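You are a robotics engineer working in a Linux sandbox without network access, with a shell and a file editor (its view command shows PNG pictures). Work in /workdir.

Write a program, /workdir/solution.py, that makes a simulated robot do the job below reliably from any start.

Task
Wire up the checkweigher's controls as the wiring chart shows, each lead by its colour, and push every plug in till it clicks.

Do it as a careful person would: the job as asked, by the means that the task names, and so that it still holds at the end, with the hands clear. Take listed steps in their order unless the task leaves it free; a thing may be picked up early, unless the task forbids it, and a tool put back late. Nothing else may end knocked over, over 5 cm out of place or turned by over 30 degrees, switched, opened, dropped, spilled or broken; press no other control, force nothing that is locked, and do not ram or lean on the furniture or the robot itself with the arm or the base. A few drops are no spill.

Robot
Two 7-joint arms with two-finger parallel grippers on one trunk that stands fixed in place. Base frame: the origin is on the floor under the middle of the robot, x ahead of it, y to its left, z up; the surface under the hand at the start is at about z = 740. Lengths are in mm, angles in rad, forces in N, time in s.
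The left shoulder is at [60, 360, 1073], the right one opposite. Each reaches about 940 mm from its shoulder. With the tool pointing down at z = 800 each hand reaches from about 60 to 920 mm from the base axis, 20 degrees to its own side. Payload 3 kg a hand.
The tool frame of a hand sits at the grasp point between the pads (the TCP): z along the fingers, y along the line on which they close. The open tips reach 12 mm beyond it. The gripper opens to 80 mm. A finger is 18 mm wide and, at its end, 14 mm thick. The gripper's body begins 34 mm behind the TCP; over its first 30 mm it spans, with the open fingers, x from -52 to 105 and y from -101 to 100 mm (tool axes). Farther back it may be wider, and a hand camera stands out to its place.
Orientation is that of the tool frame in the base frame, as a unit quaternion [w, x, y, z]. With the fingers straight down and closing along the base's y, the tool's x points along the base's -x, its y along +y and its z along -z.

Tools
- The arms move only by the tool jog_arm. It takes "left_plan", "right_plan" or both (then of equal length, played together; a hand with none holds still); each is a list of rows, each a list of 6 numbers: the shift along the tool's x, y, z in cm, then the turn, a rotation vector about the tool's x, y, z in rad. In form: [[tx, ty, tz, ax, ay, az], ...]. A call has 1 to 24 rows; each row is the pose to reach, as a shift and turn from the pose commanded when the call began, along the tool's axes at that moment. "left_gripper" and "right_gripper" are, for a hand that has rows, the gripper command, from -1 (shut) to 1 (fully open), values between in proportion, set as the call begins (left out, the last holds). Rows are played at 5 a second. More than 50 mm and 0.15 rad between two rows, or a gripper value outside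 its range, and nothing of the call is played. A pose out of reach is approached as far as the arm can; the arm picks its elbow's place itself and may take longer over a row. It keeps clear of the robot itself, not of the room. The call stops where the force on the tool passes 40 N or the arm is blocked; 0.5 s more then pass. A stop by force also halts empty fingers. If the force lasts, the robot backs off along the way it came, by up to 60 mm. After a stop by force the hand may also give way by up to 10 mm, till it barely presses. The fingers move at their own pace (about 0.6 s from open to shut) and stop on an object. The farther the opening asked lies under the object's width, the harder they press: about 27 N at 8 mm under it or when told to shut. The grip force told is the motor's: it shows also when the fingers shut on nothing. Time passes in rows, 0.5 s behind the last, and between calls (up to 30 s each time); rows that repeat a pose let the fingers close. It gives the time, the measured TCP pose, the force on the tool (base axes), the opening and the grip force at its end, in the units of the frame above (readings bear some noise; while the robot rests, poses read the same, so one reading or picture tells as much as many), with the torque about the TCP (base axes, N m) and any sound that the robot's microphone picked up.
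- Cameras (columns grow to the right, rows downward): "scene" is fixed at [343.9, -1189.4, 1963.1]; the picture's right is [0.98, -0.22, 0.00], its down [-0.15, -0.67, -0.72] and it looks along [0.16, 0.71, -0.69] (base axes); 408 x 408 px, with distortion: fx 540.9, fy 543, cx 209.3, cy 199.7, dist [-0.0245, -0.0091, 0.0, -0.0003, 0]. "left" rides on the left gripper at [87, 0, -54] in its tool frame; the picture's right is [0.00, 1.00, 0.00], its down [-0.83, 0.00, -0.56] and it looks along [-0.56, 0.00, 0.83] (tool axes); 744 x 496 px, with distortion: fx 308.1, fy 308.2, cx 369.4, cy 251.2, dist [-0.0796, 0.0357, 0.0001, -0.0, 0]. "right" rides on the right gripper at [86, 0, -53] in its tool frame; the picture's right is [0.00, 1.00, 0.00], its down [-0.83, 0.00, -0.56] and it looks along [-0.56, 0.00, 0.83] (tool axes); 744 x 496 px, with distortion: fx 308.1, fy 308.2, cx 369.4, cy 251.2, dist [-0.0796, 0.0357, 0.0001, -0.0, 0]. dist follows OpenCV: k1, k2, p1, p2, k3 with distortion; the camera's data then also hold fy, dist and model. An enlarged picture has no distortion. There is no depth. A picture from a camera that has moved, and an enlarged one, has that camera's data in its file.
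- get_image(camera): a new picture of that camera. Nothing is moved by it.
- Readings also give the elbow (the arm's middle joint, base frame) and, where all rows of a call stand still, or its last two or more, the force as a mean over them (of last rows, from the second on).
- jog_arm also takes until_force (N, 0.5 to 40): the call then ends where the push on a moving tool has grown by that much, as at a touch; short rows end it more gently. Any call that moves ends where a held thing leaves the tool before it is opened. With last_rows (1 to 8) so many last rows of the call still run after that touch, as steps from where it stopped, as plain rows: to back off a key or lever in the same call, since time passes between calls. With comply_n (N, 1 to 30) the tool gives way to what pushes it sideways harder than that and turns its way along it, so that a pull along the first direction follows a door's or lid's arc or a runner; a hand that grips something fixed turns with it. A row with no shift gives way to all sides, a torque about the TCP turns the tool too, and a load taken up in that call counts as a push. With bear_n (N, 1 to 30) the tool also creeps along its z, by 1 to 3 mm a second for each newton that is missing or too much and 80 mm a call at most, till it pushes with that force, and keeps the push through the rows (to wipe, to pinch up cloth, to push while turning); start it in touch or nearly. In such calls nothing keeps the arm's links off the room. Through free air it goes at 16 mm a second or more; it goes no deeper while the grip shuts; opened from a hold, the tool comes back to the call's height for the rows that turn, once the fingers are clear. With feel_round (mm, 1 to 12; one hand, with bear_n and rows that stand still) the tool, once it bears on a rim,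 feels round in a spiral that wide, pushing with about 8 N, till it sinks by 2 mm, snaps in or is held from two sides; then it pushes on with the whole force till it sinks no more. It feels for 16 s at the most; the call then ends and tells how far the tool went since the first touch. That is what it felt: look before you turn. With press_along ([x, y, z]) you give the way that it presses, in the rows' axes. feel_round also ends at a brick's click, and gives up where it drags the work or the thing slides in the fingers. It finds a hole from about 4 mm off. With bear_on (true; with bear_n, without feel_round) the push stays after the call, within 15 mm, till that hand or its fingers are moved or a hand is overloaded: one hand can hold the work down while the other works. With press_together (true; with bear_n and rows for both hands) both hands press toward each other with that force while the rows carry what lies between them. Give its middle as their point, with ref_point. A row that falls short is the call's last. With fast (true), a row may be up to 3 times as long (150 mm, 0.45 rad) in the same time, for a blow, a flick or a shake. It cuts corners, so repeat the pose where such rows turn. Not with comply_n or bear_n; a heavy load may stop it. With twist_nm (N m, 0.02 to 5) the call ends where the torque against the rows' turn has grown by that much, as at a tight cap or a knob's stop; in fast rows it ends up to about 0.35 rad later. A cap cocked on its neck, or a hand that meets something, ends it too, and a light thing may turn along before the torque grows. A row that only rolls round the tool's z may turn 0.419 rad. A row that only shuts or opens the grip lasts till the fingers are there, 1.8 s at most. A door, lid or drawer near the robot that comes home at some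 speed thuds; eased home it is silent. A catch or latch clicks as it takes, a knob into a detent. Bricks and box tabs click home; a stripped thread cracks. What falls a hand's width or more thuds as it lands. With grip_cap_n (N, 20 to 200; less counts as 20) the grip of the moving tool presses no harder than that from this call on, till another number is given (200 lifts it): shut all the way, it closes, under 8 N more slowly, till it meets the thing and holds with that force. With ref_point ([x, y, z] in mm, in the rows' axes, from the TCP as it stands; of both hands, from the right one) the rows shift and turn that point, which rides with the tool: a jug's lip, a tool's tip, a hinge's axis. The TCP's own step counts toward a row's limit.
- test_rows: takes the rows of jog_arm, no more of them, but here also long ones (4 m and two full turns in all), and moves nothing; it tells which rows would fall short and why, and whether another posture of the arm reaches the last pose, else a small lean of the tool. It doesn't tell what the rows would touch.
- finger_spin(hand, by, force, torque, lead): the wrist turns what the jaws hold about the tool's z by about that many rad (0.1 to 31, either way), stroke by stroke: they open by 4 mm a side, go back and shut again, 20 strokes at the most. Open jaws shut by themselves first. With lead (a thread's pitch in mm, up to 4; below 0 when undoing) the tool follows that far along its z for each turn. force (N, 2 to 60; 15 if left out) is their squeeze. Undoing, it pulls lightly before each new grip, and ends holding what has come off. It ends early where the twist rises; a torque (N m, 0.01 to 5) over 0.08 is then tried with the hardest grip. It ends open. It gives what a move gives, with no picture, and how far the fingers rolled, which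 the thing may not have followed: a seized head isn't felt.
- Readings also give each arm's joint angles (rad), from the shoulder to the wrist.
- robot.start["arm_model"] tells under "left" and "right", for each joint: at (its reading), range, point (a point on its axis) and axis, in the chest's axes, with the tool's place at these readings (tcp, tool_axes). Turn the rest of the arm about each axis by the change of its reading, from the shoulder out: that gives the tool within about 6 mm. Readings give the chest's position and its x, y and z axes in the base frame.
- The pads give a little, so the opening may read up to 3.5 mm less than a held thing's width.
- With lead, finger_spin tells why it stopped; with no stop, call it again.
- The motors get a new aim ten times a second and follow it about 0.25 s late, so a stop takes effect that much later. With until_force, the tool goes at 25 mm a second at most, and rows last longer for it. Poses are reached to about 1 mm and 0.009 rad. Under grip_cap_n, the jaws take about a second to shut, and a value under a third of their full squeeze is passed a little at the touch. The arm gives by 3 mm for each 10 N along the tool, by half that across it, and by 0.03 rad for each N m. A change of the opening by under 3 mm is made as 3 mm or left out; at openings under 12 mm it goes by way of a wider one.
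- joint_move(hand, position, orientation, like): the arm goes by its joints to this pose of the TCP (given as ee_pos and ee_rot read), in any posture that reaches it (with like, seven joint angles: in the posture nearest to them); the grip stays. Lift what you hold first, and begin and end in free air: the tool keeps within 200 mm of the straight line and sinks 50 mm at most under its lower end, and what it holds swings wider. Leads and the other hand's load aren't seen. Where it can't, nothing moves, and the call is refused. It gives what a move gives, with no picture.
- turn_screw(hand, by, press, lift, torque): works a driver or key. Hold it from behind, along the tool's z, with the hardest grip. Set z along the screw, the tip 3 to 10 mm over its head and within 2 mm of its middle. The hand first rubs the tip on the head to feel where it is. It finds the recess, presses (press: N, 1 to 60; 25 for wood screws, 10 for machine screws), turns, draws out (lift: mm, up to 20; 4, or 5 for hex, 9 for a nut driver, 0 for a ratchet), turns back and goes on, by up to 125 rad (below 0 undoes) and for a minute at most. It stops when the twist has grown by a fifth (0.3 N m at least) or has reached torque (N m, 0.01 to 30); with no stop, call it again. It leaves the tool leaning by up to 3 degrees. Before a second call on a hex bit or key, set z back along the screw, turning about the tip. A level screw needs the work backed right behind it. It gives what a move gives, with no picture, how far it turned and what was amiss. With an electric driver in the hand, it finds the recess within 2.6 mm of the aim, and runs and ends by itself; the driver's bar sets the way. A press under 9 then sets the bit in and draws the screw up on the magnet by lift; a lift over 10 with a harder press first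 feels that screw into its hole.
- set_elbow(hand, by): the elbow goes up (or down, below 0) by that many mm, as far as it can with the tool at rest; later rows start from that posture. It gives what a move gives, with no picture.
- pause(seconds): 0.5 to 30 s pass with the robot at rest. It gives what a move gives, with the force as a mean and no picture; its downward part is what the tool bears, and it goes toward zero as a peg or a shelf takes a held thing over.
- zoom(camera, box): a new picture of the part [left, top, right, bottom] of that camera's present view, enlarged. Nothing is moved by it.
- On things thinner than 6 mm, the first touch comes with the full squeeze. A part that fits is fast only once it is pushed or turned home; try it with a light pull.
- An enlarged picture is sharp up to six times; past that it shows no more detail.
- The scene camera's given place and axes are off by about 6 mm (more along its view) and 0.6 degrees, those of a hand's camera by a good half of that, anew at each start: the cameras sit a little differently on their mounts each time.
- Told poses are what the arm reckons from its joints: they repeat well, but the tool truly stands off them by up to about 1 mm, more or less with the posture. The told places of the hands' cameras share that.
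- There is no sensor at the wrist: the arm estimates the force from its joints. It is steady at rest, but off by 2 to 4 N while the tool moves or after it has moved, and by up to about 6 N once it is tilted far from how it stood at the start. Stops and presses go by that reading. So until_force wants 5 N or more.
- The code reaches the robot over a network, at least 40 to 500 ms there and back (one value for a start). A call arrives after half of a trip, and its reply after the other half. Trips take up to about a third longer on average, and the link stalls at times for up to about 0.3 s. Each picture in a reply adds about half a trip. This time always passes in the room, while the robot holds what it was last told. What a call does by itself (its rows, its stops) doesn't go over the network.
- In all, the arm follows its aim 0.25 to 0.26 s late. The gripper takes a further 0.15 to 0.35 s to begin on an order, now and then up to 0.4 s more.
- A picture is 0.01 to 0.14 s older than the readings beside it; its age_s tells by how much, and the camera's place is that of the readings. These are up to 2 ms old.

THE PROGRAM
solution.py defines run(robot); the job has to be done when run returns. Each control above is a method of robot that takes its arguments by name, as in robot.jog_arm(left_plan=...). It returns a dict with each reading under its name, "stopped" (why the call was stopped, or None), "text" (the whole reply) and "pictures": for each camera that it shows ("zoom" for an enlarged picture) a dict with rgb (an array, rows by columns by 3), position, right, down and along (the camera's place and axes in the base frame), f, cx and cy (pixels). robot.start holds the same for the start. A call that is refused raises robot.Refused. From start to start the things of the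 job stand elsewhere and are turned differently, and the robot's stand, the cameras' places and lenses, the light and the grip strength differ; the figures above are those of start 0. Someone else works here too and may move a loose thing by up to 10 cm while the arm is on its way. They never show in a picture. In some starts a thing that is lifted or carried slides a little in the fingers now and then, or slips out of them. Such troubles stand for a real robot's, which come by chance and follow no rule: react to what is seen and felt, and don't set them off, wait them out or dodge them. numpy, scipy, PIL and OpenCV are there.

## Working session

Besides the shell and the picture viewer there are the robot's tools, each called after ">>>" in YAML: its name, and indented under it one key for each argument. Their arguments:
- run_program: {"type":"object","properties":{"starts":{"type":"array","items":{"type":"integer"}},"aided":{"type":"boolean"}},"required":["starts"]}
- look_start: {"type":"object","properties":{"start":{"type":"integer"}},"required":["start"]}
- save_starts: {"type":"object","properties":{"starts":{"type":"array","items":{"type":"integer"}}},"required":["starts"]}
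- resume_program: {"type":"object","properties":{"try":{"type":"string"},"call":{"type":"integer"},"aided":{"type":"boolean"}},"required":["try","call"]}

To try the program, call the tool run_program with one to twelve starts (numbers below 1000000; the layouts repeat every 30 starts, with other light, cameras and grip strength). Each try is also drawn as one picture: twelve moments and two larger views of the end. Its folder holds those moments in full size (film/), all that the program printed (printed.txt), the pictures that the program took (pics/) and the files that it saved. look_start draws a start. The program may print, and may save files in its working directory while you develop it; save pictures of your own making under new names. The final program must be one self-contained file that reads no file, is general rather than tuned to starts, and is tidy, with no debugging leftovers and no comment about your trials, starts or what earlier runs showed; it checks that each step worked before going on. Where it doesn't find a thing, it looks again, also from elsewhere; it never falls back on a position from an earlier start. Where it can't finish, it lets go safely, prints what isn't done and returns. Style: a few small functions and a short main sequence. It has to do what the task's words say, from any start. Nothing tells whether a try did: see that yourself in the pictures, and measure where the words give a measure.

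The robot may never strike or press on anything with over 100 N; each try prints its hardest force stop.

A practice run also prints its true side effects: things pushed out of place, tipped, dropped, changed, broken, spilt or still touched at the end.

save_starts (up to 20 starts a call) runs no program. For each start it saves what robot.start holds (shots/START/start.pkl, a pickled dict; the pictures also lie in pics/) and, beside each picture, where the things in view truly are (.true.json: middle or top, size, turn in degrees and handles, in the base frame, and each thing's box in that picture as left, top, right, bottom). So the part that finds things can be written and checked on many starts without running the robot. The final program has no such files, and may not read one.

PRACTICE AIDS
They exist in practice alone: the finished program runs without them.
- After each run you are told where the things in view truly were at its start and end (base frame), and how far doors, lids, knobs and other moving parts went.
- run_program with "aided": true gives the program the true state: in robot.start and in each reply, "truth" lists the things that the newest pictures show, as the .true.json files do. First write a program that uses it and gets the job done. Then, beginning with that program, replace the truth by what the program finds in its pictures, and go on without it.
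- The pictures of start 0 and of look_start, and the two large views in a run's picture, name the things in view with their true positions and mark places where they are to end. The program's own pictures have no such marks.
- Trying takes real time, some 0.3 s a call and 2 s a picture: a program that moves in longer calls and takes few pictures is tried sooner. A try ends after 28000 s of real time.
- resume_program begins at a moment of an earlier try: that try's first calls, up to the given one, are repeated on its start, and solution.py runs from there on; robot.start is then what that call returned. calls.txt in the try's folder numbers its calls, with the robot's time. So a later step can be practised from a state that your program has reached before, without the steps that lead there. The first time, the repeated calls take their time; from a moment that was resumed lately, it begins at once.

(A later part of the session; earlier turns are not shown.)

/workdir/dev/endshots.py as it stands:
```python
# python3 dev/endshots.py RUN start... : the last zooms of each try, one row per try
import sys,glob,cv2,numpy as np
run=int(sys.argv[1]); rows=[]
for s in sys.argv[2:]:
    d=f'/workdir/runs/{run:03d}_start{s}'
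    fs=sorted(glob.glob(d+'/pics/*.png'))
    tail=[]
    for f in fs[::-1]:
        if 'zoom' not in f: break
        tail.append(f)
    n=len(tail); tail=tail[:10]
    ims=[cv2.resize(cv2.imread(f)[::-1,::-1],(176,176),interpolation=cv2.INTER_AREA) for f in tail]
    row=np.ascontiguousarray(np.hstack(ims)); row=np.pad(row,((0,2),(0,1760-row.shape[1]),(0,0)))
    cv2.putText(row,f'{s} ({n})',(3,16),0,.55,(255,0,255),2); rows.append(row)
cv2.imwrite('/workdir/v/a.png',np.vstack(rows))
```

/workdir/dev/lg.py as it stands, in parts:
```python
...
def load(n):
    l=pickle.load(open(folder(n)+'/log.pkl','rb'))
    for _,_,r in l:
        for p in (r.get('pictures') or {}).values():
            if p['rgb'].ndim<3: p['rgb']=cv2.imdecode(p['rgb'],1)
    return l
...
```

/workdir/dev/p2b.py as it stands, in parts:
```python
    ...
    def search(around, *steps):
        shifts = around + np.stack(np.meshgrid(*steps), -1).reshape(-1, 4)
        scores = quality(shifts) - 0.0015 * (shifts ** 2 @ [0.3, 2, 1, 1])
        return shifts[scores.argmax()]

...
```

View /workdir/v/a.png

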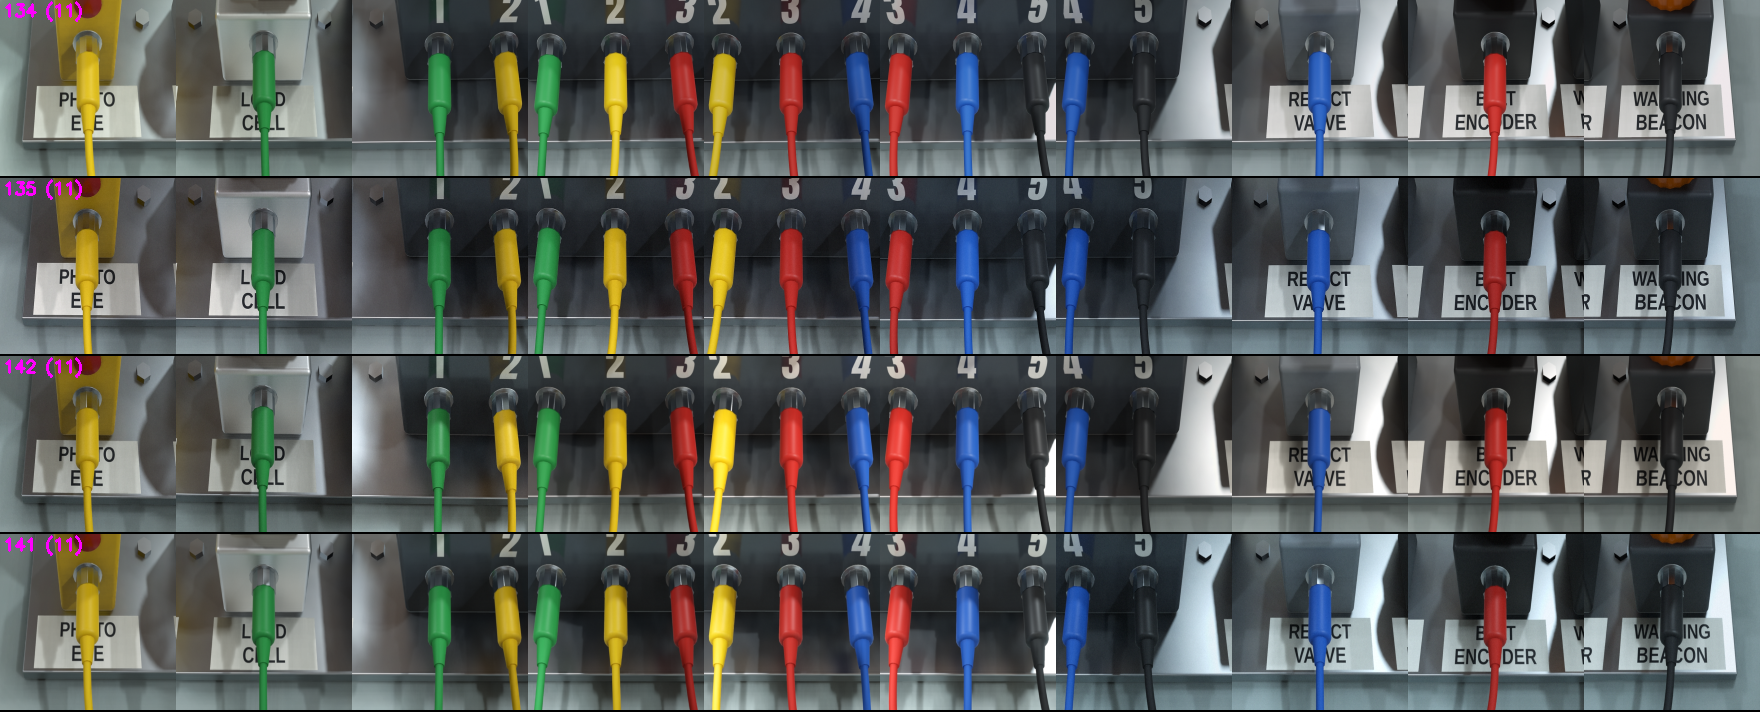

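>>> run_program:
  starts: [144,145,146,147,148,149,156,171,174,176,178,179]

```text
start 144: the program ran to its end; ended at 720 s after 400 calls; force stops 0; side effects: none; picture: runs/036_start144/film.png
truly, at the start (base frame, mm): green lead middle [499.0, 172.0, 744.0]; green plug middle [609.0, 234.0, 747.0], turned -79.0 degrees; green plug middle [632.0, 154.0, 747.0], turned -80.0 degrees; yellow lead middle [448.0, 375.0, 743.0]; yellow plug middle [577.0, 350.0, 747.0], turned -119.0 degrees; yellow plug middle [536.0, 277.0, 747.0], turned -119.0 degrees; red lead middle [503.0, -78.0, 743.0]; red plug middle [630.0, -46.0, 747.0], turned -94.0 degrees; red plug middle [624.0, -129.0, 747.0], turned -94.0 degrees; blue lead middle [478.0, 117.0, 744.0]; blue plug middle [612.0, 105.0, 748.0], turned -111.0 degrees; blue plug middle [571.0, 29.0, 747.0], turned -115.0 degrees; black lead middle [423.0, -192.0, 743.0]; black plug middle [498.0, -85.0, 748.0], turned -53.0 degrees; black plug middle [548.0, -151.0, 747.0], turned -53.0 degrees; wiring chart middle [948.0, 19.0, 873.0], turned -85.0 degrees
truly, at the end (base frame, mm): green lead middle [573.0, 215.0, 758.0]; green plug middle [694.0, 265.0, 779.0], turned -90.0 degrees; green plug middle [695.0, 164.0, 780.0], turned -90.0 degrees; yellow lead middle [584.0, 244.0, 762.0]; yellow plug middle [694.0, 365.0, 779.0], turned -89.0 degrees; yellow plug middle [695.0, 122.0, 780.0], turned -90.0 degrees; red lead middle [591.0, -55.0, 760.0]; blue lead middle [574.0, -31.0, 757.0]; blue plug middle [695.0, 38.0, 780.0], turned -90.0 degrees; black lead middle [593.0, -145.0, 761.0]; black plug middle [695.0, -275.0, 780.0], turned -90.0 degrees

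start 145: the program ran to its end; ended at 599 s after 325 calls; force stops 0; side effects: none; picture: runs/036_start145/film.png
truly, at the start (base frame, mm): green lead middle [546.0, 191.0, 743.0]; green plug middle [677.0, 187.0, 747.0], turned -110.0 degrees; green plug middle [648.0, 109.0, 747.0], turned -110.0 degrees; yellow lead middle [526.0, 303.0, 743.0]; yellow plug middle [656.0, 317.0, 747.0], turned -103.0 degrees; yellow plug middle [638.0, 235.0, 747.0], turned -103.0 degrees; red lead middle [551.0, 6.0, 743.0]; red plug middle [698.0, 8.0, 747.0], turned -103.0 degrees; red plug middle [641.0, -67.0, 747.0], turned -99.0 degrees; blue lead middle [543.0, 23.0, 744.0]; blue plug middle [668.0, 59.0, 747.0], turned -91.0 degrees; blue plug middle [666.0, -25.0, 747.0], turned -97.0 degrees; black lead middle [444.0, -130.0, 741.0]; black plug middle [574.0, -135.0, 747.0], turned -110.0 degrees; black plug middle [546.0, -213.0, 747.0], turned -110.0 degrees
truly, at the end (base frame, mm): green lead middle [623.0, 162.0, 758.0]; green plug middle [745.0, 215.0, 779.0], turned -90.0 degrees; green plug middle [745.0, 114.0, 780.0], turned -90.0 degrees; yellow lead middle [634.0, 194.0, 763.0]; yellow plug middle [745.0, 315.0, 780.0], turned -90.0 degrees; yellow plug middle [745.0, 72.0, 780.0], turned -90.0 degrees; red lead middle [641.0, -104.0, 762.0]; red plug middle [745.0, 30.0, 780.0], turned -90.0 degrees; red plug middle [745.0, -240.0, 780.0], turned -90.0 degrees; blue lead middle [624.0, -81.0, 759.0]; blue plug middle [745.0, -12.0, 780.0], turned -90.0 degrees; blue plug middle [745.0, -150.0, 780.0], turned -90.0 degrees; black lead middle [641.0, -187.0, 764.0]; black plug middle [745.0, -54.0, 780.0], turned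 -90.0 degrees; black plug middle [745.0, -325.0, 780.0], turned -90.0 degrees

start 146: the program ran to its end; ended at 546 s after 313 calls; force stops 0; side effects: none; picture: runs/036_start146/film.png
truly, at the start (base frame, mm): green lead middle [431.0, 112.0, 743.0]; green plug middle [544.0, 178.0, 747.0], turned -78.0 degrees; green plug middle [561.0, 96.0, 747.0], turned -78.0 degrees; yellow lead middle [408.0, 270.0, 743.0]; yellow plug middle [529.0, 320.0, 747.0], turned -86.0 degrees; yellow plug middle [534.0, 236.0, 747.0], turned -86.0 degrees; red lead middle [406.0, -136.0, 744.0]; red plug middle [520.0, -71.0, 747.0], turned -78.0 degrees; red plug middle [536.0, -154.0, 747.0], turned -80.0 degrees; blue lead middle [460.0, 2.0, 743.0]; blue plug middle [582.0, 50.0, 747.0], turned -87.0 degrees; blue plug middle [586.0, -34.0, 747.0], turned -87.0 degrees; black lead middle [395.0, -230.0, 744.0]; black plug middle [518.0, -222.0, 747.0], turned -105.0 degrees; black plug middle [511.0, -302.0, 747.0], turned -105.0 degrees
truly, at the end (base frame, mm): green lead middle [523.0, 162.0, 758.0]; green plug middle [645.0, 215.0, 780.0], turned -90.0 degrees; green plug middle [645.0, 114.0, 780.0], turned -90.0 degrees; yellow lead middle [534.0, 194.0, 762.0]; yellow plug middle [644.0, 315.0, 779.0], turned -90.0 degrees; yellow plug middle [645.0, 72.0, 780.0], turned -90.0 degrees; red lead middle [541.0, -109.0, 762.0]; red plug middle [645.0, 30.0, 780.0], turned -90.0 degrees; red plug middle [645.0, -240.0, 780.0], turned -90.0 degrees; blue lead middle [525.0, -79.0, 757.0]; blue plug middle [645.0, -12.0, 780.0], turned -90.0 degrees; blue plug middle [645.0, -150.0, 779.0], turned -90.0 degrees; black lead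 middle [542.0, -191.0, 761.0]; black plug middle [645.0, -54.0, 780.0], turned -90.0 degrees; black plug middle [645.0, -325.0, 780.0], turned -90.0 degrees

start 147: the program ran to its end; ended at 685 s after 329 calls; force stops 0; side effects: none; picture: runs/036_start147/film.png
truly, at the start (base frame, mm): green lead middle [475.0, 79.0, 743.0]; green plug middle [606.0, 66.0, 747.0], turned -114.0 degrees; green plug middle [571.0, -10.0, 747.0], turned -114.0 degrees; yellow lead middle [449.0, 217.0, 743.0]; yellow plug middle [578.0, 236.0, 747.0], turned -100.0 degrees; yellow plug middle [564.0, 154.0, 747.0], turned -100.0 degrees; red lead middle [505.0, -104.0, 743.0]; red plug middle [643.0, -100.0, 747.0], turned -101.0 degrees; red plug middle [608.0, -172.0, 747.0], turned -104.0 degrees; blue lead middle [513.0, -87.0, 744.0]; blue plug middle [637.0, -46.0, 747.0], turned -90.0 degrees; blue plug middle [637.0, -130.0, 747.0], turned -90.0 degrees; black lead middle [491.0, -425.0, 743.0]; black plug middle [576.0, -325.0, 747.0], turned -60.0 degrees; black plug middle [619.0, -398.0, 747.0], turned -60.0 degrees; wiring chart middle [928.0, -48.0, 873.0], turned -97.0 degrees
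truly, at the end (base frame, mm): green lead middle [573.0, 62.0, 758.0]; green plug middle [694.0, 115.0, 779.0], turned -90.0 degrees; green plug middle [695.0, 14.0, 780.0], turned -90.0 degrees; yellow lead middle [585.0, 94.0, 763.0]; yellow plug middle [695.0, 215.0, 780.0], turned -90.0 degrees; yellow plug middle [695.0, -28.0, 780.0], turned -90.0 degrees; red lead middle [591.0, -204.0, 762.0]; red plug middle [695.0, -70.0, 780.0], turned -90.0 degrees; red plug middle [695.0, -340.0, 780.0], turned -90.0 degrees; blue lead middle [574.0, -182.0, 759.0]; blue plug middle [695.0, -112.0, 780.0], turned -90.0 degrees; blue plug middle [695.0, -250.0, 780.0], turned -90.0 degrees; black lead middle [591.0, -289.0, 764.0]; black plug middle [695.0, -154.0, 780.0], turned -90.0 degrees; black plug middle [695.0, -425.0, 780.0], turned -90.0 degrees

start 148: the program ran to its end; ended at 864 s after 432 calls; force stops 0; side effects: none; picture: runs/036_start148/film.png
truly, at the start (base frame, mm): green lead middle [524.0, 150.0, 744.0]; green plug middle [644.0, 186.0, 747.0], turned -94.0 degrees; green plug middle [652.0, 108.0, 747.0], turned -92.0 degrees; yellow lead middle [496.0, 221.0, 744.0]; yellow plug middle [583.0, 320.0, 747.0], turned -60.0 degrees; yellow plug middle [625.0, 246.0, 747.0], turned -61.0 degrees; red lead middle [467.0, -107.0, 743.0]; red plug middle [549.0, -6.0, 748.0], turned -55.0 degrees; red plug middle [596.0, -75.0, 747.0], turned -62.0 degrees; blue lead middle [546.0, -1.0, 743.0]; blue plug middle [671.0, 39.0, 747.0], turned -91.0 degrees; blue plug middle [670.0, -45.0, 747.0], turned -91.0 degrees; black lead middle [543.0, -129.0, 744.0]; black plug middle [675.0, -134.0, 747.0], turned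 -109.0 degrees; black plug middle [643.0, -211.0, 747.0], turned -111.0 degrees
truly, at the end (base frame, mm): green lead middle [623.0, 165.0, 758.0]; green plug middle [744.0, 215.0, 779.0], turned -91.0 degrees; green plug middle [745.0, 114.0, 780.0], turned -90.0 degrees; yellow lead middle [635.0, 189.0, 762.0]; yellow plug middle [744.0, 315.0, 779.0], turned -90.0 degrees; yellow plug middle [745.0, 72.0, 779.0], turned -90.0 degrees; red lead middle [641.0, -102.0, 764.0]; red plug middle [745.0, 30.0, 780.0], turned -90.0 degrees; red plug middle [745.0, -240.0, 780.0], turned -90.0 degrees; blue lead middle [624.0, -83.0, 758.0]; blue plug middle [745.0, -12.0, 780.0], turned -90.0 degrees; blue plug middle [745.0, -150.0, 780.0], turned -90.0 degrees; black lead middle [642.0, -187.0, 759.0]; black plug middle [745.0, -54.0, 779.0], turned -90.0 degrees; black plug middle [745.0, -325.0, 780.0], turned -90.0 degrees

start 149: the program ran to its end; ended at 504 s after 320 calls; force stops 0; side effects: none; picture: runs/036_start149/film.png
truly, at the start (base frame, mm): green lead middle [447.0, 153.0, 743.0]; green plug middle [577.0, 171.0, 747.0], turned -101.0 degrees; green plug middle [561.0, 88.0, 747.0], turned -101.0 degrees; yellow lead middle [493.0, 280.0, 743.0]; yellow plug middle [622.0, 302.0, 747.0], turned -99.0 degrees; yellow plug middle [609.0, 219.0, 747.0], turned -99.0 degrees; red lead middle [446.0, -108.0, 743.0]; red plug middle [571.0, -88.0, 747.0], turned -97.0 degrees; red plug middle [567.0, -163.0, 747.0], turned -99.0 degrees; blue lead middle [490.0, 1.0, 743.0]; blue plug middle [613.0, 48.0, 747.0], turned -89.0 degrees; blue plug middle [616.0, -36.0, 747.0], turned -87.0 degrees; black lead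 middle [506.0, -224.0, 743.0]; black plug middle [635.0, -197.0, 747.0], turned -97.0 degrees; black plug middle [624.0, -281.0, 747.0], turned -97.0 degrees
truly, at the end (base frame, mm): green lead middle [573.0, 161.0, 759.0]; green plug middle [695.0, 215.0, 780.0], turned -90.0 degrees; green plug middle [695.0, 114.0, 780.0], turned -90.0 degrees; yellow lead middle [585.0, 194.0, 763.0]; yellow plug middle [695.0, 315.0, 780.0], turned -90.0 degrees; yellow plug middle [695.0, 72.0, 780.0], turned -90.0 degrees; red lead middle [591.0, -103.0, 763.0]; red plug middle [695.0, 30.0, 780.0], turned -90.0 degrees; red plug middle [695.0, -240.0, 780.0], turned -90.0 degrees; blue lead middle [575.0, -73.0, 758.0]; blue plug middle [695.0, -12.0, 780.0], turned -90.0 degrees; blue plug middle [695.0, -150.0, 780.0], turned -90.0 degrees; black lead middle [591.0, -191.0, 761.0]; black plug middle [695.0, -54.0, 780.0], turned -90.0 degrees; black plug middle [695.0, -325.0, 780.0], turned -90.0 degrees

start 156: the program ran to its end; ended at 767 s after 419 calls; force stops 0; side effects: none; picture: runs/036_start156/film.png
truly, at the start (base frame, mm): green lead middle [453.0, 185.0, 743.0]; green plug middle [575.0, 233.0, 747.0], turned -87.0 degrees; green plug middle [579.0, 150.0, 747.0], turned -87.0 degrees; yellow lead middle [426.0, 410.0, 743.0]; yellow plug middle [556.0, 391.0, 747.0], turned -117.0 degrees; yellow plug middle [518.0, 316.0, 747.0], turned -117.0 degrees; red lead middle [444.0, 4.0, 744.0]; red plug middle [564.0, 65.0, 747.0], turned -79.0 degrees; red plug middle [571.0, -18.0, 747.0], turned -83.0 degrees; blue lead middle [418.0, 38.0, 743.0]; blue plug middle [530.0, 106.0, 747.0], turned -78.0 degrees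; blue plug middle [548.0, 25.0, 747.0], turned -79.0 degrees; black lead middle [393.0, -146.0, 743.0]; black plug middle [512.0, -91.0, 747.0], turned -84.0 degrees; black plug middle [521.0, -175.0, 747.0], turned -84.0 degrees; wiring chart middle [884.0, 82.0, 873.0], turned -89.0 degrees
truly, at the end (base frame, mm): green lead middle [523.0, 212.0, 757.0]; green plug middle [644.0, 265.0, 779.0], turned -90.0 degrees; green plug middle [645.0, 164.0, 780.0], turned -90.0 degrees; yellow lead middle [535.0, 245.0, 763.0]; yellow plug middle [645.0, 365.0, 780.0], turned -90.0 degrees; yellow plug middle [645.0, 122.0, 780.0], turned -90.0 degrees; red lead middle [542.0, -56.0, 765.0]; red plug middle [645.0, 80.0, 780.0], turned -90.0 degrees; red plug middle [645.0, -190.0, 780.0], turned -90.0 degrees; blue lead middle [525.0, -29.0, 758.0]; blue plug middle [645.0, 38.0, 780.0], turned -90.0 degrees; blue plug middle [645.0, -100.0, 780.0], turned -90.0 degrees; black lead middle [541.0, -139.0, 761.0]; black plug middle [645.0, -4.0, 780.0], turned -90.0 degrees; black plug middle [645.0, -275.0, 780.0], turned -90.0 degrees

start 171: the program ran to its end; ended at 615 s after 321 calls; force stops 0; side effects: none; picture: runs/036_start171/film.png
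truly, at the start (base frame, mm): green lead middle [379.0, 149.0, 743.0]; green plug middle [510.0, 153.0, 747.0], turned -107.0 degrees; green plug middle [486.0, 73.0, 747.0], turned -107.0 degrees; yellow lead middle [376.0, 307.0, 743.0]; yellow plug middle [498.0, 355.0, 747.0], turned -87.0 degrees; yellow plug middle [502.0, 272.0, 747.0], turned -87.0 degrees; red lead middle [418.0, -112.0, 743.0]; red plug middle [504.0, -23.0, 747.0], turned -55.0 degrees; red plug middle [553.0, -91.0, 747.0], turned -55.0 degrees; blue lead middle [454.0, 38.0, 744.0]; blue plug middle [569.0, 93.0, 747.0], turned -81.0 degrees; blue plug middle [581.0, 10.0, 747.0], turned -81.0 degrees; black lead middle [381.0, -213.0, 743.0]; black plug middle [492.0, -142.0, 747.0], turned -76.0 degrees; black plug middle [512.0, -223.0, 747.0], turned -76.0 degrees; wiring chart middle [871.0, 3.0, 873.0], turned -89.0 degrees
truly, at the end (base frame, mm): green lead middle [523.0, 217.0, 758.0]; green plug middle [645.0, 265.0, 780.0], turned -90.0 degrees; green plug middle [645.0, 164.0, 780.0], turned -90.0 degrees; yellow lead middle [534.0, 244.0, 764.0]; yellow plug middle [645.0, 365.0, 780.0], turned -90.0 degrees; yellow plug middle [645.0, 122.0, 780.0], turned -90.0 degrees; red lead middle [542.0, -50.0, 761.0]; red plug middle [645.0, 80.0, 780.0], turned -90.0 degrees; red plug middle [645.0, -190.0, 780.0], turned -90.0 degrees; blue lead middle [526.0, -26.0, 758.0]; blue plug middle [645.0, 38.0, 780.0], turned -90.0 degrees; blue plug middle [645.0, -100.0, 780.0], turned -90.0 degrees; black lead middle [541.0, -139.0, 762.0]; black plug middle [645.0, -4.0, 780.0], turned -90.0 degrees; black plug middle [645.0, -275.0, 780.0], turned -90.0 degrees

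start 174: the program ran to its end; ended at 682 s after 346 calls; force stops 0; side effects: none; picture: runs/036_start174/film.png
truly, at the start (base frame, mm): green lead middle [499.0, 172.0, 744.0]; green plug middle [609.0, 233.0, 747.0], turned -79.0 degrees; green plug middle [632.0, 154.0, 747.0], turned -80.0 degrees; yellow lead middle [448.0, 375.0, 743.0]; yellow plug middle [577.0, 350.0, 747.0], turned -119.0 degrees; yellow plug middle [536.0, 277.0, 747.0], turned -119.0 degrees; red lead middle [503.0, -78.0, 743.0]; red plug middle [630.0, -46.0, 747.0], turned -94.0 degrees; red plug middle [624.0, -130.0, 747.0], turned -94.0 degrees; blue lead middle [478.0, 117.0, 744.0]; blue plug middle [612.0, 104.0, 748.0], turned -111.0 degrees; blue plug middle [571.0, 28.0, 747.0], turned -115.0 degrees; black lead middle [423.0, -193.0, 743.0]; black plug middle [498.0, -85.0, 748.0], turned -53.0 degrees; black plug middle [548.0, -152.0, 747.0], turned -53.0 degrees
truly, at the end (base frame, mm): green lead middle [573.0, 215.0, 758.0]; green plug middle [695.0, 265.0, 779.0], turned -90.0 degrees; green plug middle [695.0, 164.0, 780.0], turned -90.0 degrees; yellow lead middle [585.0, 244.0, 763.0]; yellow plug middle [695.0, 365.0, 780.0], turned -90.0 degrees; yellow plug middle [695.0, 122.0, 780.0], turned -90.0 degrees; red lead middle [591.0, -56.0, 760.0]; red plug middle [695.0, 80.0, 780.0], turned -90.0 degrees; red plug middle [695.0, -190.0, 780.0], turned -91.0 degrees; blue lead middle [575.0, -32.0, 757.0]; blue plug middle [695.0, 38.0, 780.0], turned -90.0 degrees; blue plug middle [695.0, -100.0, 780.0], turned -90.0 degrees; black lead middle [591.0, -138.0, 763.0]; black plug middle [695.0, -4.0, 780.0], turned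 -90.0 degrees; black plug middle [695.0, -275.0, 780.0], turned -90.0 degrees

start 176: the program ran to its end; ended at 582 s after 330 calls; force stops 0; side effects: none; picture: runs/036_start176/film.png
truly, at the start (base frame, mm): green lead middle [431.0, 112.0, 743.0]; green plug middle [544.0, 178.0, 747.0], turned -78.0 degrees; green plug middle [561.0, 96.0, 747.0], turned -78.0 degrees; yellow lead middle [408.0, 270.0, 743.0]; yellow plug middle [529.0, 320.0, 747.0], turned -86.0 degrees; yellow plug middle [534.0, 236.0, 747.0], turned -86.0 degrees; red lead middle [406.0, -136.0, 744.0]; red plug middle [520.0, -71.0, 747.0], turned -78.0 degrees; red plug middle [536.0, -154.0, 747.0], turned -80.0 degrees; blue lead middle [460.0, 2.0, 743.0]; blue plug middle [582.0, 50.0, 747.0], turned -87.0 degrees; blue plug middle [586.0, -34.0, 747.0], turned -87.0 degrees; black lead middle [395.0, -230.0, 744.0]; black plug middle [518.0, -222.0, 747.0], turned -105.0 degrees; black plug middle [511.0, -302.0, 747.0], turned -105.0 degrees; wiring chart middle [869.0, 27.0, 873.0], turned -88.0 degrees
truly, at the end (base frame, mm): green lead middle [523.0, 162.0, 758.0]; green plug middle [645.0, 215.0, 780.0], turned -90.0 degrees; green plug middle [645.0, 114.0, 779.0], turned -90.0 degrees; yellow lead middle [535.0, 195.0, 763.0]; yellow plug middle [645.0, 315.0, 780.0], turned -90.0 degrees; yellow plug middle [645.0, 72.0, 780.0], turned -90.0 degrees; red lead middle [540.0, -108.0, 764.0]; red plug middle [645.0, 30.0, 780.0], turned -90.0 degrees; blue lead middle [525.0, -84.0, 757.0]; blue plug middle [645.0, -12.0, 780.0], turned -90.0 degrees; black lead middle [541.0, -189.0, 761.0]; black plug middle [645.0, -54.0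, 780.0], turned -89.0 degrees; black plug middle [645.0, -325.0, 780.0], turned -90.0 degrees

start 178: the program ran to its end; ended at 712 s after 423 calls; force stops 0; side effects: none; picture: runs/036_start178/film.png
truly, at the start (base frame, mm): green lead middle [524.0, 150.0, 744.0]; green plug middle [644.0, 186.0, 747.0], turned -94.0 degrees; green plug middle [652.0, 108.0, 747.0], turned -92.0 degrees; yellow lead middle [496.0, 221.0, 744.0]; yellow plug middle [583.0, 320.0, 747.0], turned -60.0 degrees; yellow plug middle [625.0, 246.0, 747.0], turned -61.0 degrees; red lead middle [467.0, -107.0, 743.0]; red plug middle [549.0, -6.0, 748.0], turned -55.0 degrees; red plug middle [596.0, -75.0, 747.0], turned -62.0 degrees; blue lead middle [546.0, -1.0, 743.0]; blue plug middle [671.0, 39.0, 747.0], turned -91.0 degrees; blue plug middle [670.0, -45.0, 747.0], turned -91.0 degrees; black lead middle [543.0, -129.0, 744.0]; black plug middle [675.0, -134.0, 747.0], turned -109.0 degrees; black plug middle [643.0, -212.0, 747.0], turned -111.0 degrees
truly, at the end (base frame, mm): green lead middle [623.0, 165.0, 757.0]; green plug middle [744.0, 215.0, 779.0], turned -91.0 degrees; green plug middle [745.0, 114.0, 780.0], turned -90.0 degrees; yellow lead middle [636.0, 187.0, 761.0]; yellow plug middle [745.0, 315.0, 780.0], turned -90.0 degrees; yellow plug middle [744.0, 72.0, 779.0], turned -91.0 degrees; red lead middle [641.0, -107.0, 764.0]; red plug middle [745.0, -240.0, 779.0], turned -90.0 degrees; blue lead middle [624.0, -82.0, 758.0]; blue plug middle [745.0, -12.0, 780.0], turned -90.0 degrees; blue plug middle [745.0, -150.0, 780.0], turned -90.0 degrees; black lead middle [641.0, -190.0, 759.0]; black plug middle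 [745.0, -54.0, 780.0], turned -89.0 degrees; black plug middle [745.0, -325.0, 780.0], turned -90.0 degrees

start 179: the program ran to its end; ended at 579 s after 364 calls; force stops 0; side effects: none; picture: runs/036_start179/film.png
truly, at the start (base frame, mm): green lead middle [447.0, 153.0, 743.0]; green plug middle [577.0, 171.0, 747.0], turned -101.0 degrees; green plug middle [561.0, 88.0, 747.0], turned -101.0 degrees; yellow lead middle [493.0, 280.0, 743.0]; yellow plug middle [622.0, 302.0, 747.0], turned -99.0 degrees; yellow plug middle [609.0, 219.0, 747.0], turned -99.0 degrees; red lead middle [446.0, -108.0, 743.0]; red plug middle [571.0, -88.0, 747.0], turned -97.0 degrees; red plug middle [567.0, -163.0, 747.0], turned -99.0 degrees; blue lead middle [490.0, 1.0, 743.0]; blue plug middle [613.0, 48.0, 747.0], turned -89.0 degrees; blue plug middle [616.0, -36.0, 747.0], turned -87.0 degrees; black lead middle [506.0, -224.0, 743.0]; black plug middle [635.0, -197.0, 747.0], turned -97.0 degrees; black plug middle [624.0, -281.0, 747.0], turned -97.0 degrees
truly, at the end (base frame, mm): green lead middle [573.0, 162.0, 758.0]; green plug middle [695.0, 215.0, 780.0], turned -90.0 degrees; green plug middle [695.0, 114.0, 780.0], turned -90.0 degrees; yellow lead middle [584.0, 194.0, 763.0]; yellow plug middle [695.0, 315.0, 780.0], turned -90.0 degrees; yellow plug middle [695.0, 72.0, 779.0], turned -90.0 degrees; red lead middle [591.0, -107.0, 765.0]; red plug middle [695.0, 30.0, 780.0], turned -90.0 degrees; red plug middle [695.0, -240.0, 780.0], turned -90.0 degrees; blue lead middle [575.0, -79.0, 758.0]; blue plug middle [695.0, -12.0, 780.0], turned -90.0 degrees; blue plug middle [695.0, -150.0, 780.0], turned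 -90.0 degrees; black lead middle [591.0, -189.0, 761.0]; black plug middle [695.0, -54.0, 780.0], turned -90.0 degrees; black plug middle [695.0, -325.0, 780.0], turned -90.0 degrees
```

```bash
cd /workdir && for d in runs/036_*; do echo "$d: printed=[$(cat $d/printed.txt | head -5)]"; done; python3 dev/endshots.py 36 144 176 178 148
```

```text
runs/036_start144: printed=[]
runs/036_start145: printed=[]
runs/036_start146: printed=[]
runs/036_start147: printed=[]
runs/036_start148: printed=[]
runs/036_start149: printed=[]
runs/036_start156: printed=[]
runs/036_start171: printed=[]
runs/036_start174: printed=[]
runs/036_start176: printed=[]
runs/036_start178: printed=[]
runs/036_start179: printed=[]
```

View /workdir/v/a.png

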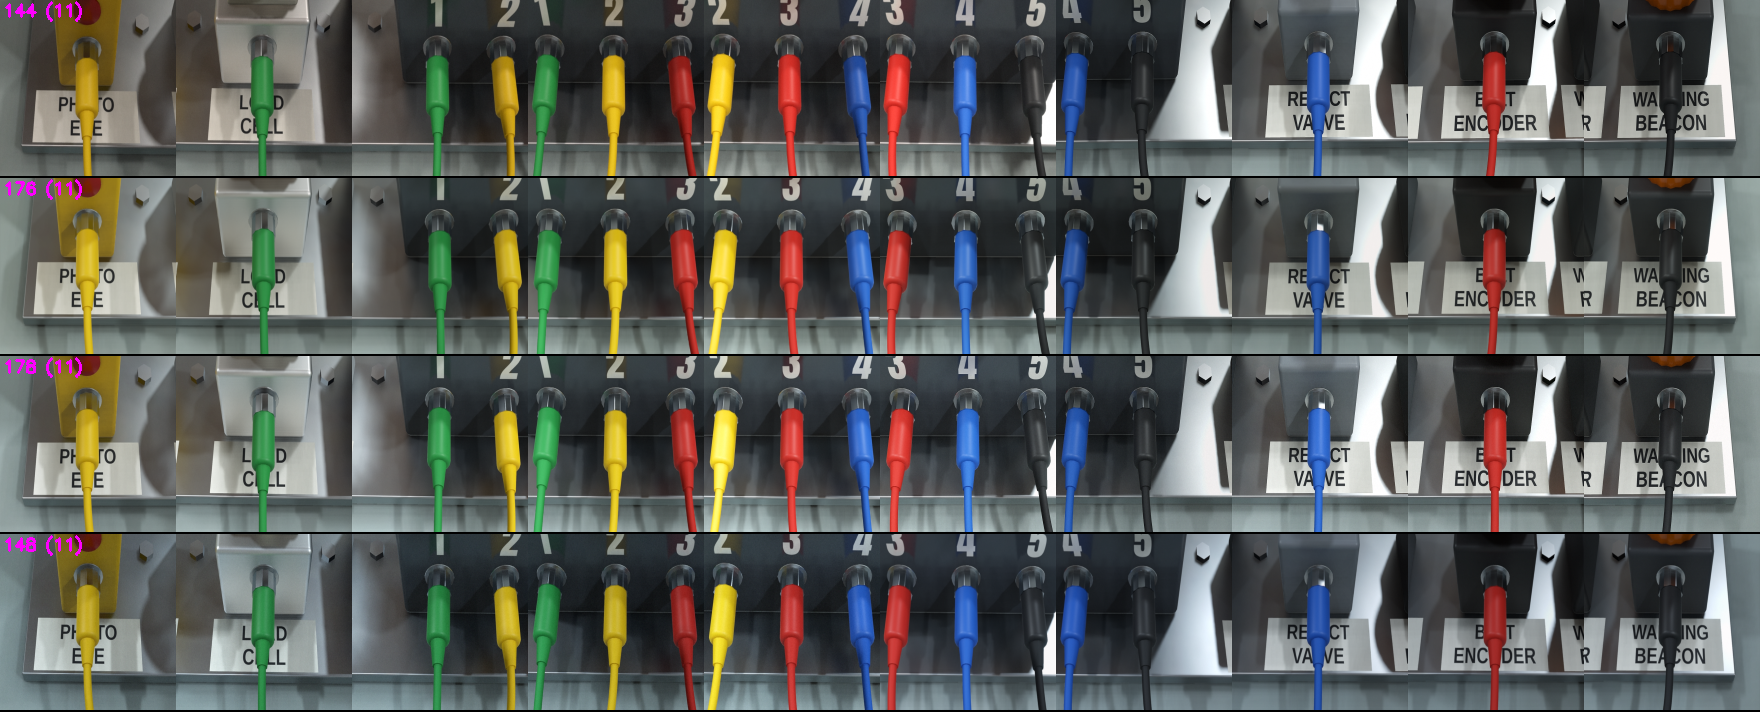

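```bash
cd /workdir && ls runs/034_start120/pics | head -12; cat runs/034_start120/pics/$(ls runs/034_start120/pics | grep zoom.json | head -1); echo; ls shots | head -40 | tr '\n' ' '; python3 -c "
import cv2;print(cv2.imread('runs/034_start120/film/00_0s.png').shape)"
```

```text
000_left.json
000_left.png
000_right.json
000_right.png
000_scene.json
000_scene.png
005_left.json
005_left.png
008_left.json
008_left.png
010_left.json
010_left.png
{"position": [480.5, -81.0, 982.5], "right": [0.0005, 1.0, 0.0023], "down": [0.8263, -0.0016, 0.5633], "along": [0.5633, 0.0016, -0.8263], "f": 1383.9, "cx": 145.8, "cy": 118.6, "age_s": 0.023}
0 1 10 11 12 13 14 15 16 17 18 19 2 20 21 22 23 24 25 26 27 28 29 3 4 5 6 7 8 9 (400, 640, 3)
```

```bash
cd /workdir && cat > dev/retries.py <<'E'
# counts, per clean try, the pictures taken while carrying a plug (hand leaning, close to the rail)
import glob,json,numpy as np,re
for d in sorted(glob.glob('/workdir/runs/03[456]_start*')):
    seq=[]
    for f in sorted(glob.glob(d+'/pics/*.json')):
        if 'true' in f: continue
        j=json.load(open(f)); n=int(re.search(r'/(\d+)_',f[len(d):]).group(1))
        seq.append((n,'zoom' in f,np.array(j['position']),np.array(j['along'])))
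    carry=[s for s in seq if not s[1] and abs(s[2][2]-911)<12 and s[3][2]<-0.97]
    zs=[round(s[2][2]) for s in seq if not s[1]]
    print(d[-12:],len(seq),sorted(set(zs)) if d.endswith('120') else '',len(carry))
E
python3 dev/retries.py | head -5
```

```text
034_start120 92 [836, 837, 841, 842, 915, 916, 930, 931, 934, 982, 983, 1002, 1070, 1076, 1163] 0
034_start121 98  0
034_start123 114  0
034_start125 98  0
034_start128 114  0
```

```bash
cd /workdir && python3 - <<'E'
import glob,json,numpy as np,re
d='/workdir/runs/034_start120'
for f in sorted(glob.glob(d+'/pics/*.json')):
    if 'true' in f: continue
    j=json.load(open(f)); print(f.split('/')[-1][:-5],np.round(j['position']),np.round(j['along'],2))
E
```

```text
000_left [ 415.  270. 1163.] [ 0.56 -0.   -0.83]
000_right [ 475. -187. 1070.] [ 0.56  0.   -0.83]
000_scene [ 512. -827. 1076.] [ 0.11  0.96 -0.26]
005_left [401.  60. 934.] [ 0.79 -0.   -0.62]
008_left [610.  13. 915.] [ 0.52  0.37 -0.77]
010_left [564.  66. 841.] [ 0.86  0.   -0.51]
012_left [564. 256. 841.] [ 0.86  0.   -0.51]
015_left [610. 308. 916.] [ 0.52 -0.37 -0.77]
021_right [613.  22. 915.] [ 0.52 -0.36 -0.77]
023_right [567. -30. 841.] [ 0.86  0.   -0.51]
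026_right [ 567. -240.  842.] [ 0.86  0.   -0.51]
028_right [ 614. -293.  915.] [ 0.52  0.36 -0.77]
031_right [480. -81. 983.] [ 0.56  0.   -0.83]
032_zoom [480. -81. 982.] [ 0.56  0.   -0.83]
033_zoom [480. -81. 982.] [ 0.56  0.   -0.83]
035_right [601. -29. 930.] [ 0.56 -0.03 -0.83]
037_zoom [601. -28. 930.] [ 0.56 -0.03 -0.83]
047_right [ 600. -126.  837.] [ 0.86  0.   -0.51]
048_zoom [ 600. -126.  837.] [ 0.86  0.   -0.51]
058_right [480. -82. 983.] [ 0.56  0.01 -0.83]
059_zoom [480. -82. 983.] [ 0.56  0.01 -0.83]
062_right [619.   9. 930.] [ 0.48  0.29 -0.83]
063_zoom [619.   9. 931.] [ 0.48  0.29 -0.83]
073_right [600. -36. 837.] [ 0.86  0.   -0.51]
074_zoom [600. -36. 837.] [ 0.86  0.   -0.51]
087_left [482. 163. 983.] [ 0.56  0.   -0.83]
088_zoom [482. 164. 983.] [ 0.56  0.   -0.83]
089_zoom [482. 164. 983.] [ 0.56  0.   -0.83]
091_left [545. 105. 930.] [ 0.56 -0.05 -0.83]
092_zoom [545. 105. 930.] [ 0.56 -0.05 -0.83]
102_left [602. 138. 837.] [ 0.86 -0.   -0.51]
103_zoom [602. 138. 837.] [ 0.86 -0.   -0.51]
112_left [483. 164. 983.] [ 0.56  0.   -0.83]
113_zoom [483. 164. 983.] [ 0.56  0.   -0.83]
115_left [595. 189. 930.] [ 0.53  0.18 -0.83]
116_zoom [595. 189. 930.] [ 0.53  0.18 -0.83]
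126_left [602. 191. 837.] [ 0.86 -0.   -0.51]
127_zoom [602. 191. 837.] [ 0.86 -0.   -0.51]
136_left [483. 192. 983.] [ 0.56  0.   -0.83]
137_zoom [483. 192. 983.] [ 0.56  0.   -0.83]
138_zoom [483. 192. 983.] [ 0.56  0.   -0.83]
140_left [510. 300. 930.] [ 0.55  0.14 -0.83]
141_zoom [510. 300. 930.] [ 0.55  0.14 -0.83]
150_left [602. 291. 837.] [ 0.86  0.   -0.51]
151_zoom [602. 291. 837.] [ 0.86  0.   -0.51]
160_left [482. 193. 982.] [ 0.56 -0.   -0.83]
161_zoom [482. 193. 982.] [ 0.56 -0.   -0.83]
164_left [581. 234. 930.] [ 0.52 -0.21 -0.83]
165_zoom [581. 234. 930.] [ 0.52 -0.21 -0.83]
167_left [ 450.  203. 1002.] [ 0.57 -0.   -0.82]
180_left [483. 192. 983.] [ 0.56  0.   -0.83]
181_zoom [483. 192. 983.] [ 0.56  0.   -0.83]
184_left [549. 301. 931.] [ 0.33 -0.45 -0.83]
185_zoom [549. 301. 931.] [ 0.33 -0.45 -0.83]
194_left [602.  95. 837.] [ 0.86  0.   -0.51]
195_zoom [602.  95. 837.] [ 0.86  0.   -0.51]
206_right [ 481. -105.  983.] [ 0.56  0.   -0.83]
207_zoom [ 481. -105.  983.] [ 0.56  0.   -0.83]
208_zoom [ 481. -105.  983.] [ 0.56  0.   -0.83]
210_right [ 572. -168.  931.] [ 0.56 -0.06 -0.83]
211_zoom [ 572. -168.  931.] [ 0.56 -0.06 -0.83]
220_right [ 601. -216.  837.] [ 0.86  0.   -0.51]
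221_zoom [ 601. -216.  837.] [ 0.86  0.   -0.51]
230_right [ 481. -105.  983.] [ 0.56  0.   -0.83]
231_zoom [ 481. -105.  983.] [ 0.56  0.   -0.83]
233_right [ 598. -114.  930.] [ 0.5   0.25 -0.83]
234_zoom [ 598. -114.  930.] [ 0.5   0.25 -0.83]
243_right [600.   6. 837.] [ 0.86  0.   -0.51]
244_zoom [600.   6. 837.] [ 0.86  0.   -0.51]
253_right [ 480. -189.  982.] [ 0.56 -0.   -0.83]
254_zoom [ 480. -189.  982.] [ 0.56 -0.   -0.83]
255_zoom [ 480. -189.  982.] [ 0.56 -0.   -0.83]
257_right [ 591. -357.  930.] [ 0.53  0.19 -0.83]
258_zoom [ 591. -356.  930.] [ 0.53  0.19 -0.83]
267_right [ 600. -302.  836.] [ 0.86  0.01 -0.51]
268_zoom [ 600. -302.  837.] [ 0.86  0.01 -0.51]
276_right [ 480. -189.  982.] [ 0.57 -0.   -0.82]
277_zoom [ 480. -189.  982.] [ 0.57 -0.   -0.82]
279_right [ 581. -259.  930.] [ 0.51  0.23 -0.83]
280_zoom [ 581. -259.  930.] [ 0.51  0.23 -0.83]
289_right [600. -78. 837.] [ 0.86  0.   -0.51]
290_zoom [600. -78. 837.] [ 0.86  0.   -0.51]
299_zoom [ 641. -325.  938.] [ 0.56 -0.   -0.83]
301_zoom [ 641. -240.  937.] [ 0.56 -0.   -0.83]
303_zoom [ 640. -150.  937.] [ 0.56 -0.   -0.83]
305_zoom [640. -54. 937.] [ 0.56 -0.   -0.83]
307_zoom [640. -12. 938.] [ 0.56 -0.   -0.83]
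312_zoom [642.  29. 938.] [ 0.56 -0.   -0.83]
314_zoom [643.  71. 938.] [ 0.56 -0.   -0.83]
316_zoom [643. 113. 938.] [ 0.56 -0.   -0.83]
318_zoom [643. 214. 938.] [ 0.56 -0.   -0.83]
320_zoom [643. 314. 938.] [ 0.56 -0.   -0.83]
```

```bash
cd /workdir && python3 - <<'E'
import glob,cv2,numpy as np
ims={}
for d in sorted(glob.glob('/workdir/runs/03[456]_start*')):
    s=int(d.split('start')[1])
    if s%30 in ims: continue
    im=cv2.imread(sorted(glob.glob(d+'/film/*.png'))[0])
    hsv=cv2.cvtColor(im,cv2.COLOR_BGR2HSV)
    ims[s%30]=(s,im)
print(len(ims))
cv2.imwrite('v/a.png',np.vstack([np.hstack([ims[k][1] for k in range(r*3,r*3+3)]) for r in range(2)]))
E
```

```text
30
```

View /workdir/v/a.png

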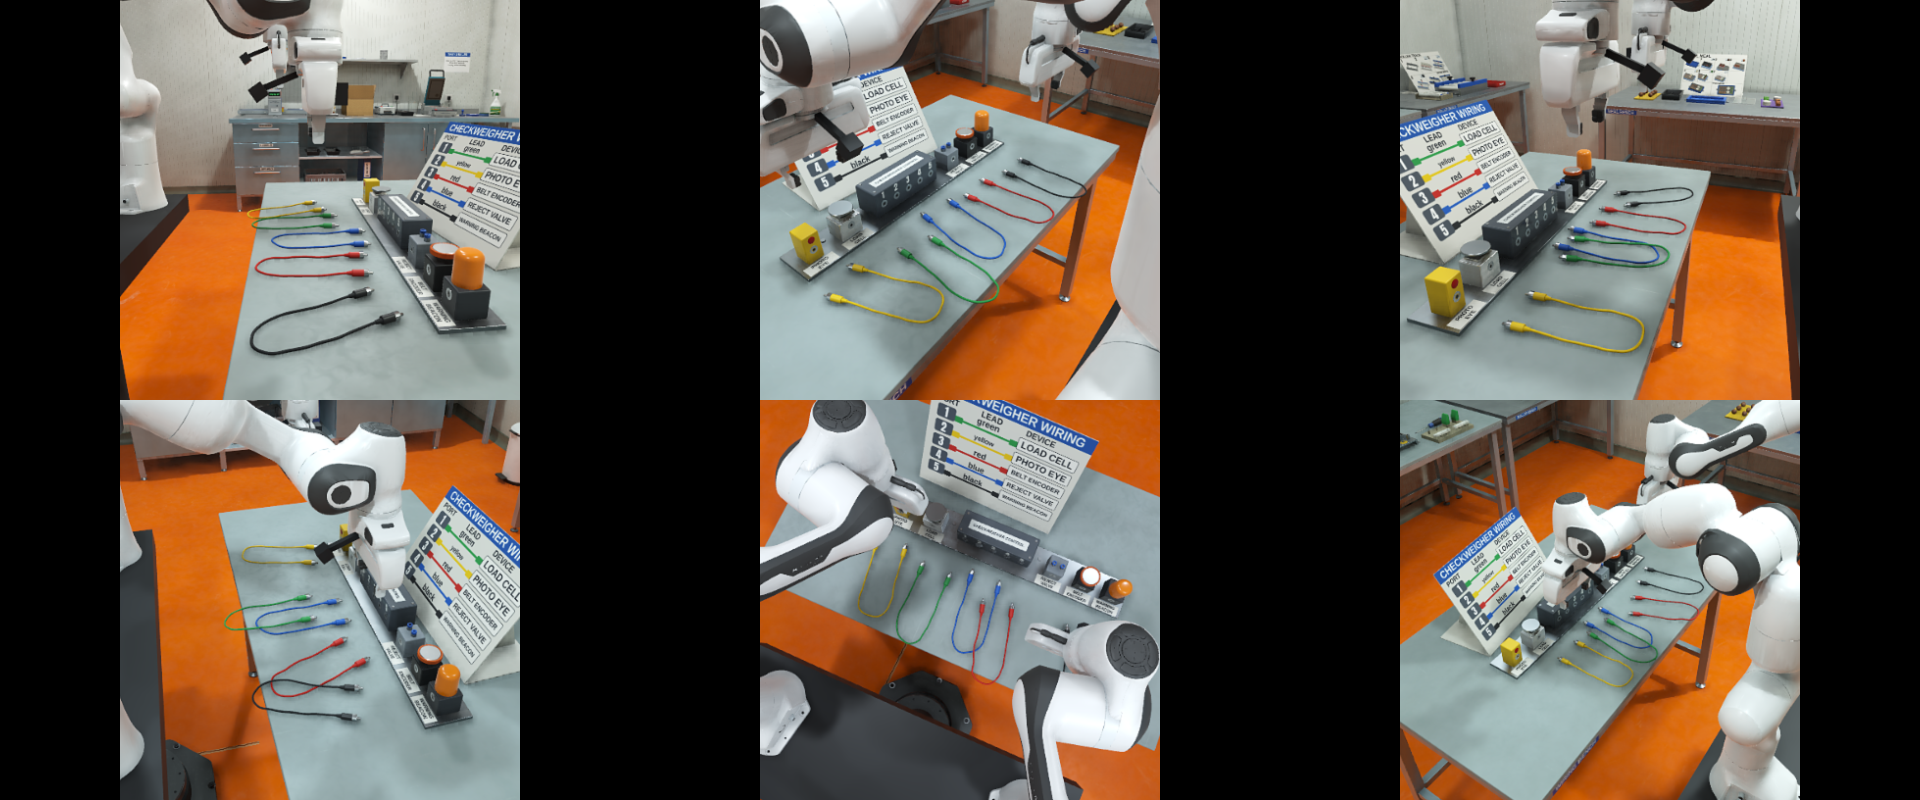

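```bash
cd /workdir && python3 - <<'E'
import glob,cv2,numpy as np
ims={}
for d in sorted(glob.glob('/workdir/runs/03[456]_start*')):
    s=int(d.split('start')[1])
    best=ims.get(s%30,(0,))
    for f in sorted(glob.glob(d+'/film/*.png'))+[d+'/pics/000_scene.png',d+'/pics/000_left.png',d+'/pics/000_right.png']:
        im=cv2.imread(f)
        hsv=cv2.cvtColor(im,cv2.COLOR_BGR2HSV)
        # the chart: a pale card with much dark print and a blue head
        blue=((hsv[...,0]>100)&(hsv[...,0]<116)&(hsv[...,1]>130)&(hsv[...,2]>110)).astype(np.uint8)
        blue=cv2.morphologyEx(blue,cv2.MORPH_CLOSE,np.ones((5,5)))
        blue=cv2.morphologyEx(blue,cv2.MORPH_OPEN,np.ones((6,6)))
        n,l,st,c=cv2.connectedComponentsWithStats(blue)
        if n<2 or 'film' not in f: continue
        k=1+st[1:,4].argmax()
        if st[k,4]>best[0]:
            x,y=c[k].astype(int); p=cv2.copyMakeBorder(im,200,200,200,200,0)
            best=(st[k,4],s,p[y+200-45:y+200+135,x+200-95:x+200+95].copy())
    ims[s%30]=best
out=[]
for k in range(30):
    im=cv2.resize(ims[k][2],(300,284),interpolation=cv2.INTER_CUBIC); cv2.putText(im,str(ims[k][1]),(3,18),0,.6,(255,0,255),2); out.append(im)
cv2.imwrite('v/a.png',np.vstack([np.hstack(out[r*6:r*6+6]) for r in range(5)]))
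E
cat > dev/retries.py <<'E'
# per clean try: I inspect, C picture while carrying, H zoom on the held plug, T survey before a tow
import glob,json,numpy as np,re
for d in sorted(glob.glob('/workdir/runs/03[456]_start*')):
    seq='';ns=[]
    for f in sorted(glob.glob(d+'/pics/*.json')):
        if 'true' in f: continue
        j=json.load(open(f)); n=int(f.split('/')[-1][:3]); z=j['position'][2]; zoom='zoom' in f
        if n<30: continue
        if abs(z-837)<3.5 and j['along'][0]>0.8: c='H' if zoom else 'C'
        elif not zoom and abs(z-930.5)<3: c='I'
        elif not zoom and abs(z-1002.5)<3: c='T'
        else: continue
        seq+=c; ns.append(n)
    odd=[]
    for m in re.finditer('I[^I]*',seq):
        if m.group() not in('ICH','IT','ICCH'): odd.append((m.group(),ns[m.start()]))
    carried=sum('C' in m for m in re.findall('I[^I]*',seq))
    print(d[-12:],'carried',carried,'tows',seq.count('T'),odd)
E
python3 dev/retries.py
```

```text
034_start120 carried 10 tows 1 []
034_start121 carried 10 tows 2 []
034_start123 carried 10 tows 5 []
034_start125 carried 10 tows 2 []
034_start128 carried 10 tows 5 []
034_start129 carried 10 tows 5 []
034_start130 carried 10 tows 6 []
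034_start131 carried 10 tows 4 []
034_start132 carried 10 tows 8 []
034_start138 carried 10 tows 2 []
034_start139 carried 12 tows 4 []
034_start140 carried 10 tows 1 []
035_start122 carried 10 tows 2 []
035_start124 carried 10 tows 2 []
035_start126 carried 10 tows 6 []
035_start127 carried 10 tows 4 []
035_start133 carried 10 tows 8 []
035_start134 carried 10 tows 4 []
035_start135 carried 10 tows 4 []
035_start137 carried 10 tows 3 []
035_start141 carried 11 tows 10 [('ICHCHCHCH', 406)]
035_start142 carried 10 tows 4 [('ICHCHCHCH', 184)]
035_start143 carried 10 tows 4 []
035_start166 carried 10 tows 5 []
036_start144 carried 10 tows 5 []
036_start145 carried 10 tows 3 []
036_start146 carried 10 tows 3 []
036_start147 carried 10 tows 3 []
036_start148 carried 10 tows 9 []
036_start149 carried 10 tows 3 []
036_start156 carried 10 tows 7 []
036_start171 carried 10 tows 3 []
036_start174 carried 10 tows 4 []
036_start176 carried 10 tows 4 []
036_start178 carried 10 tows 8 []
036_start179 carried 11 tows 4 []
```

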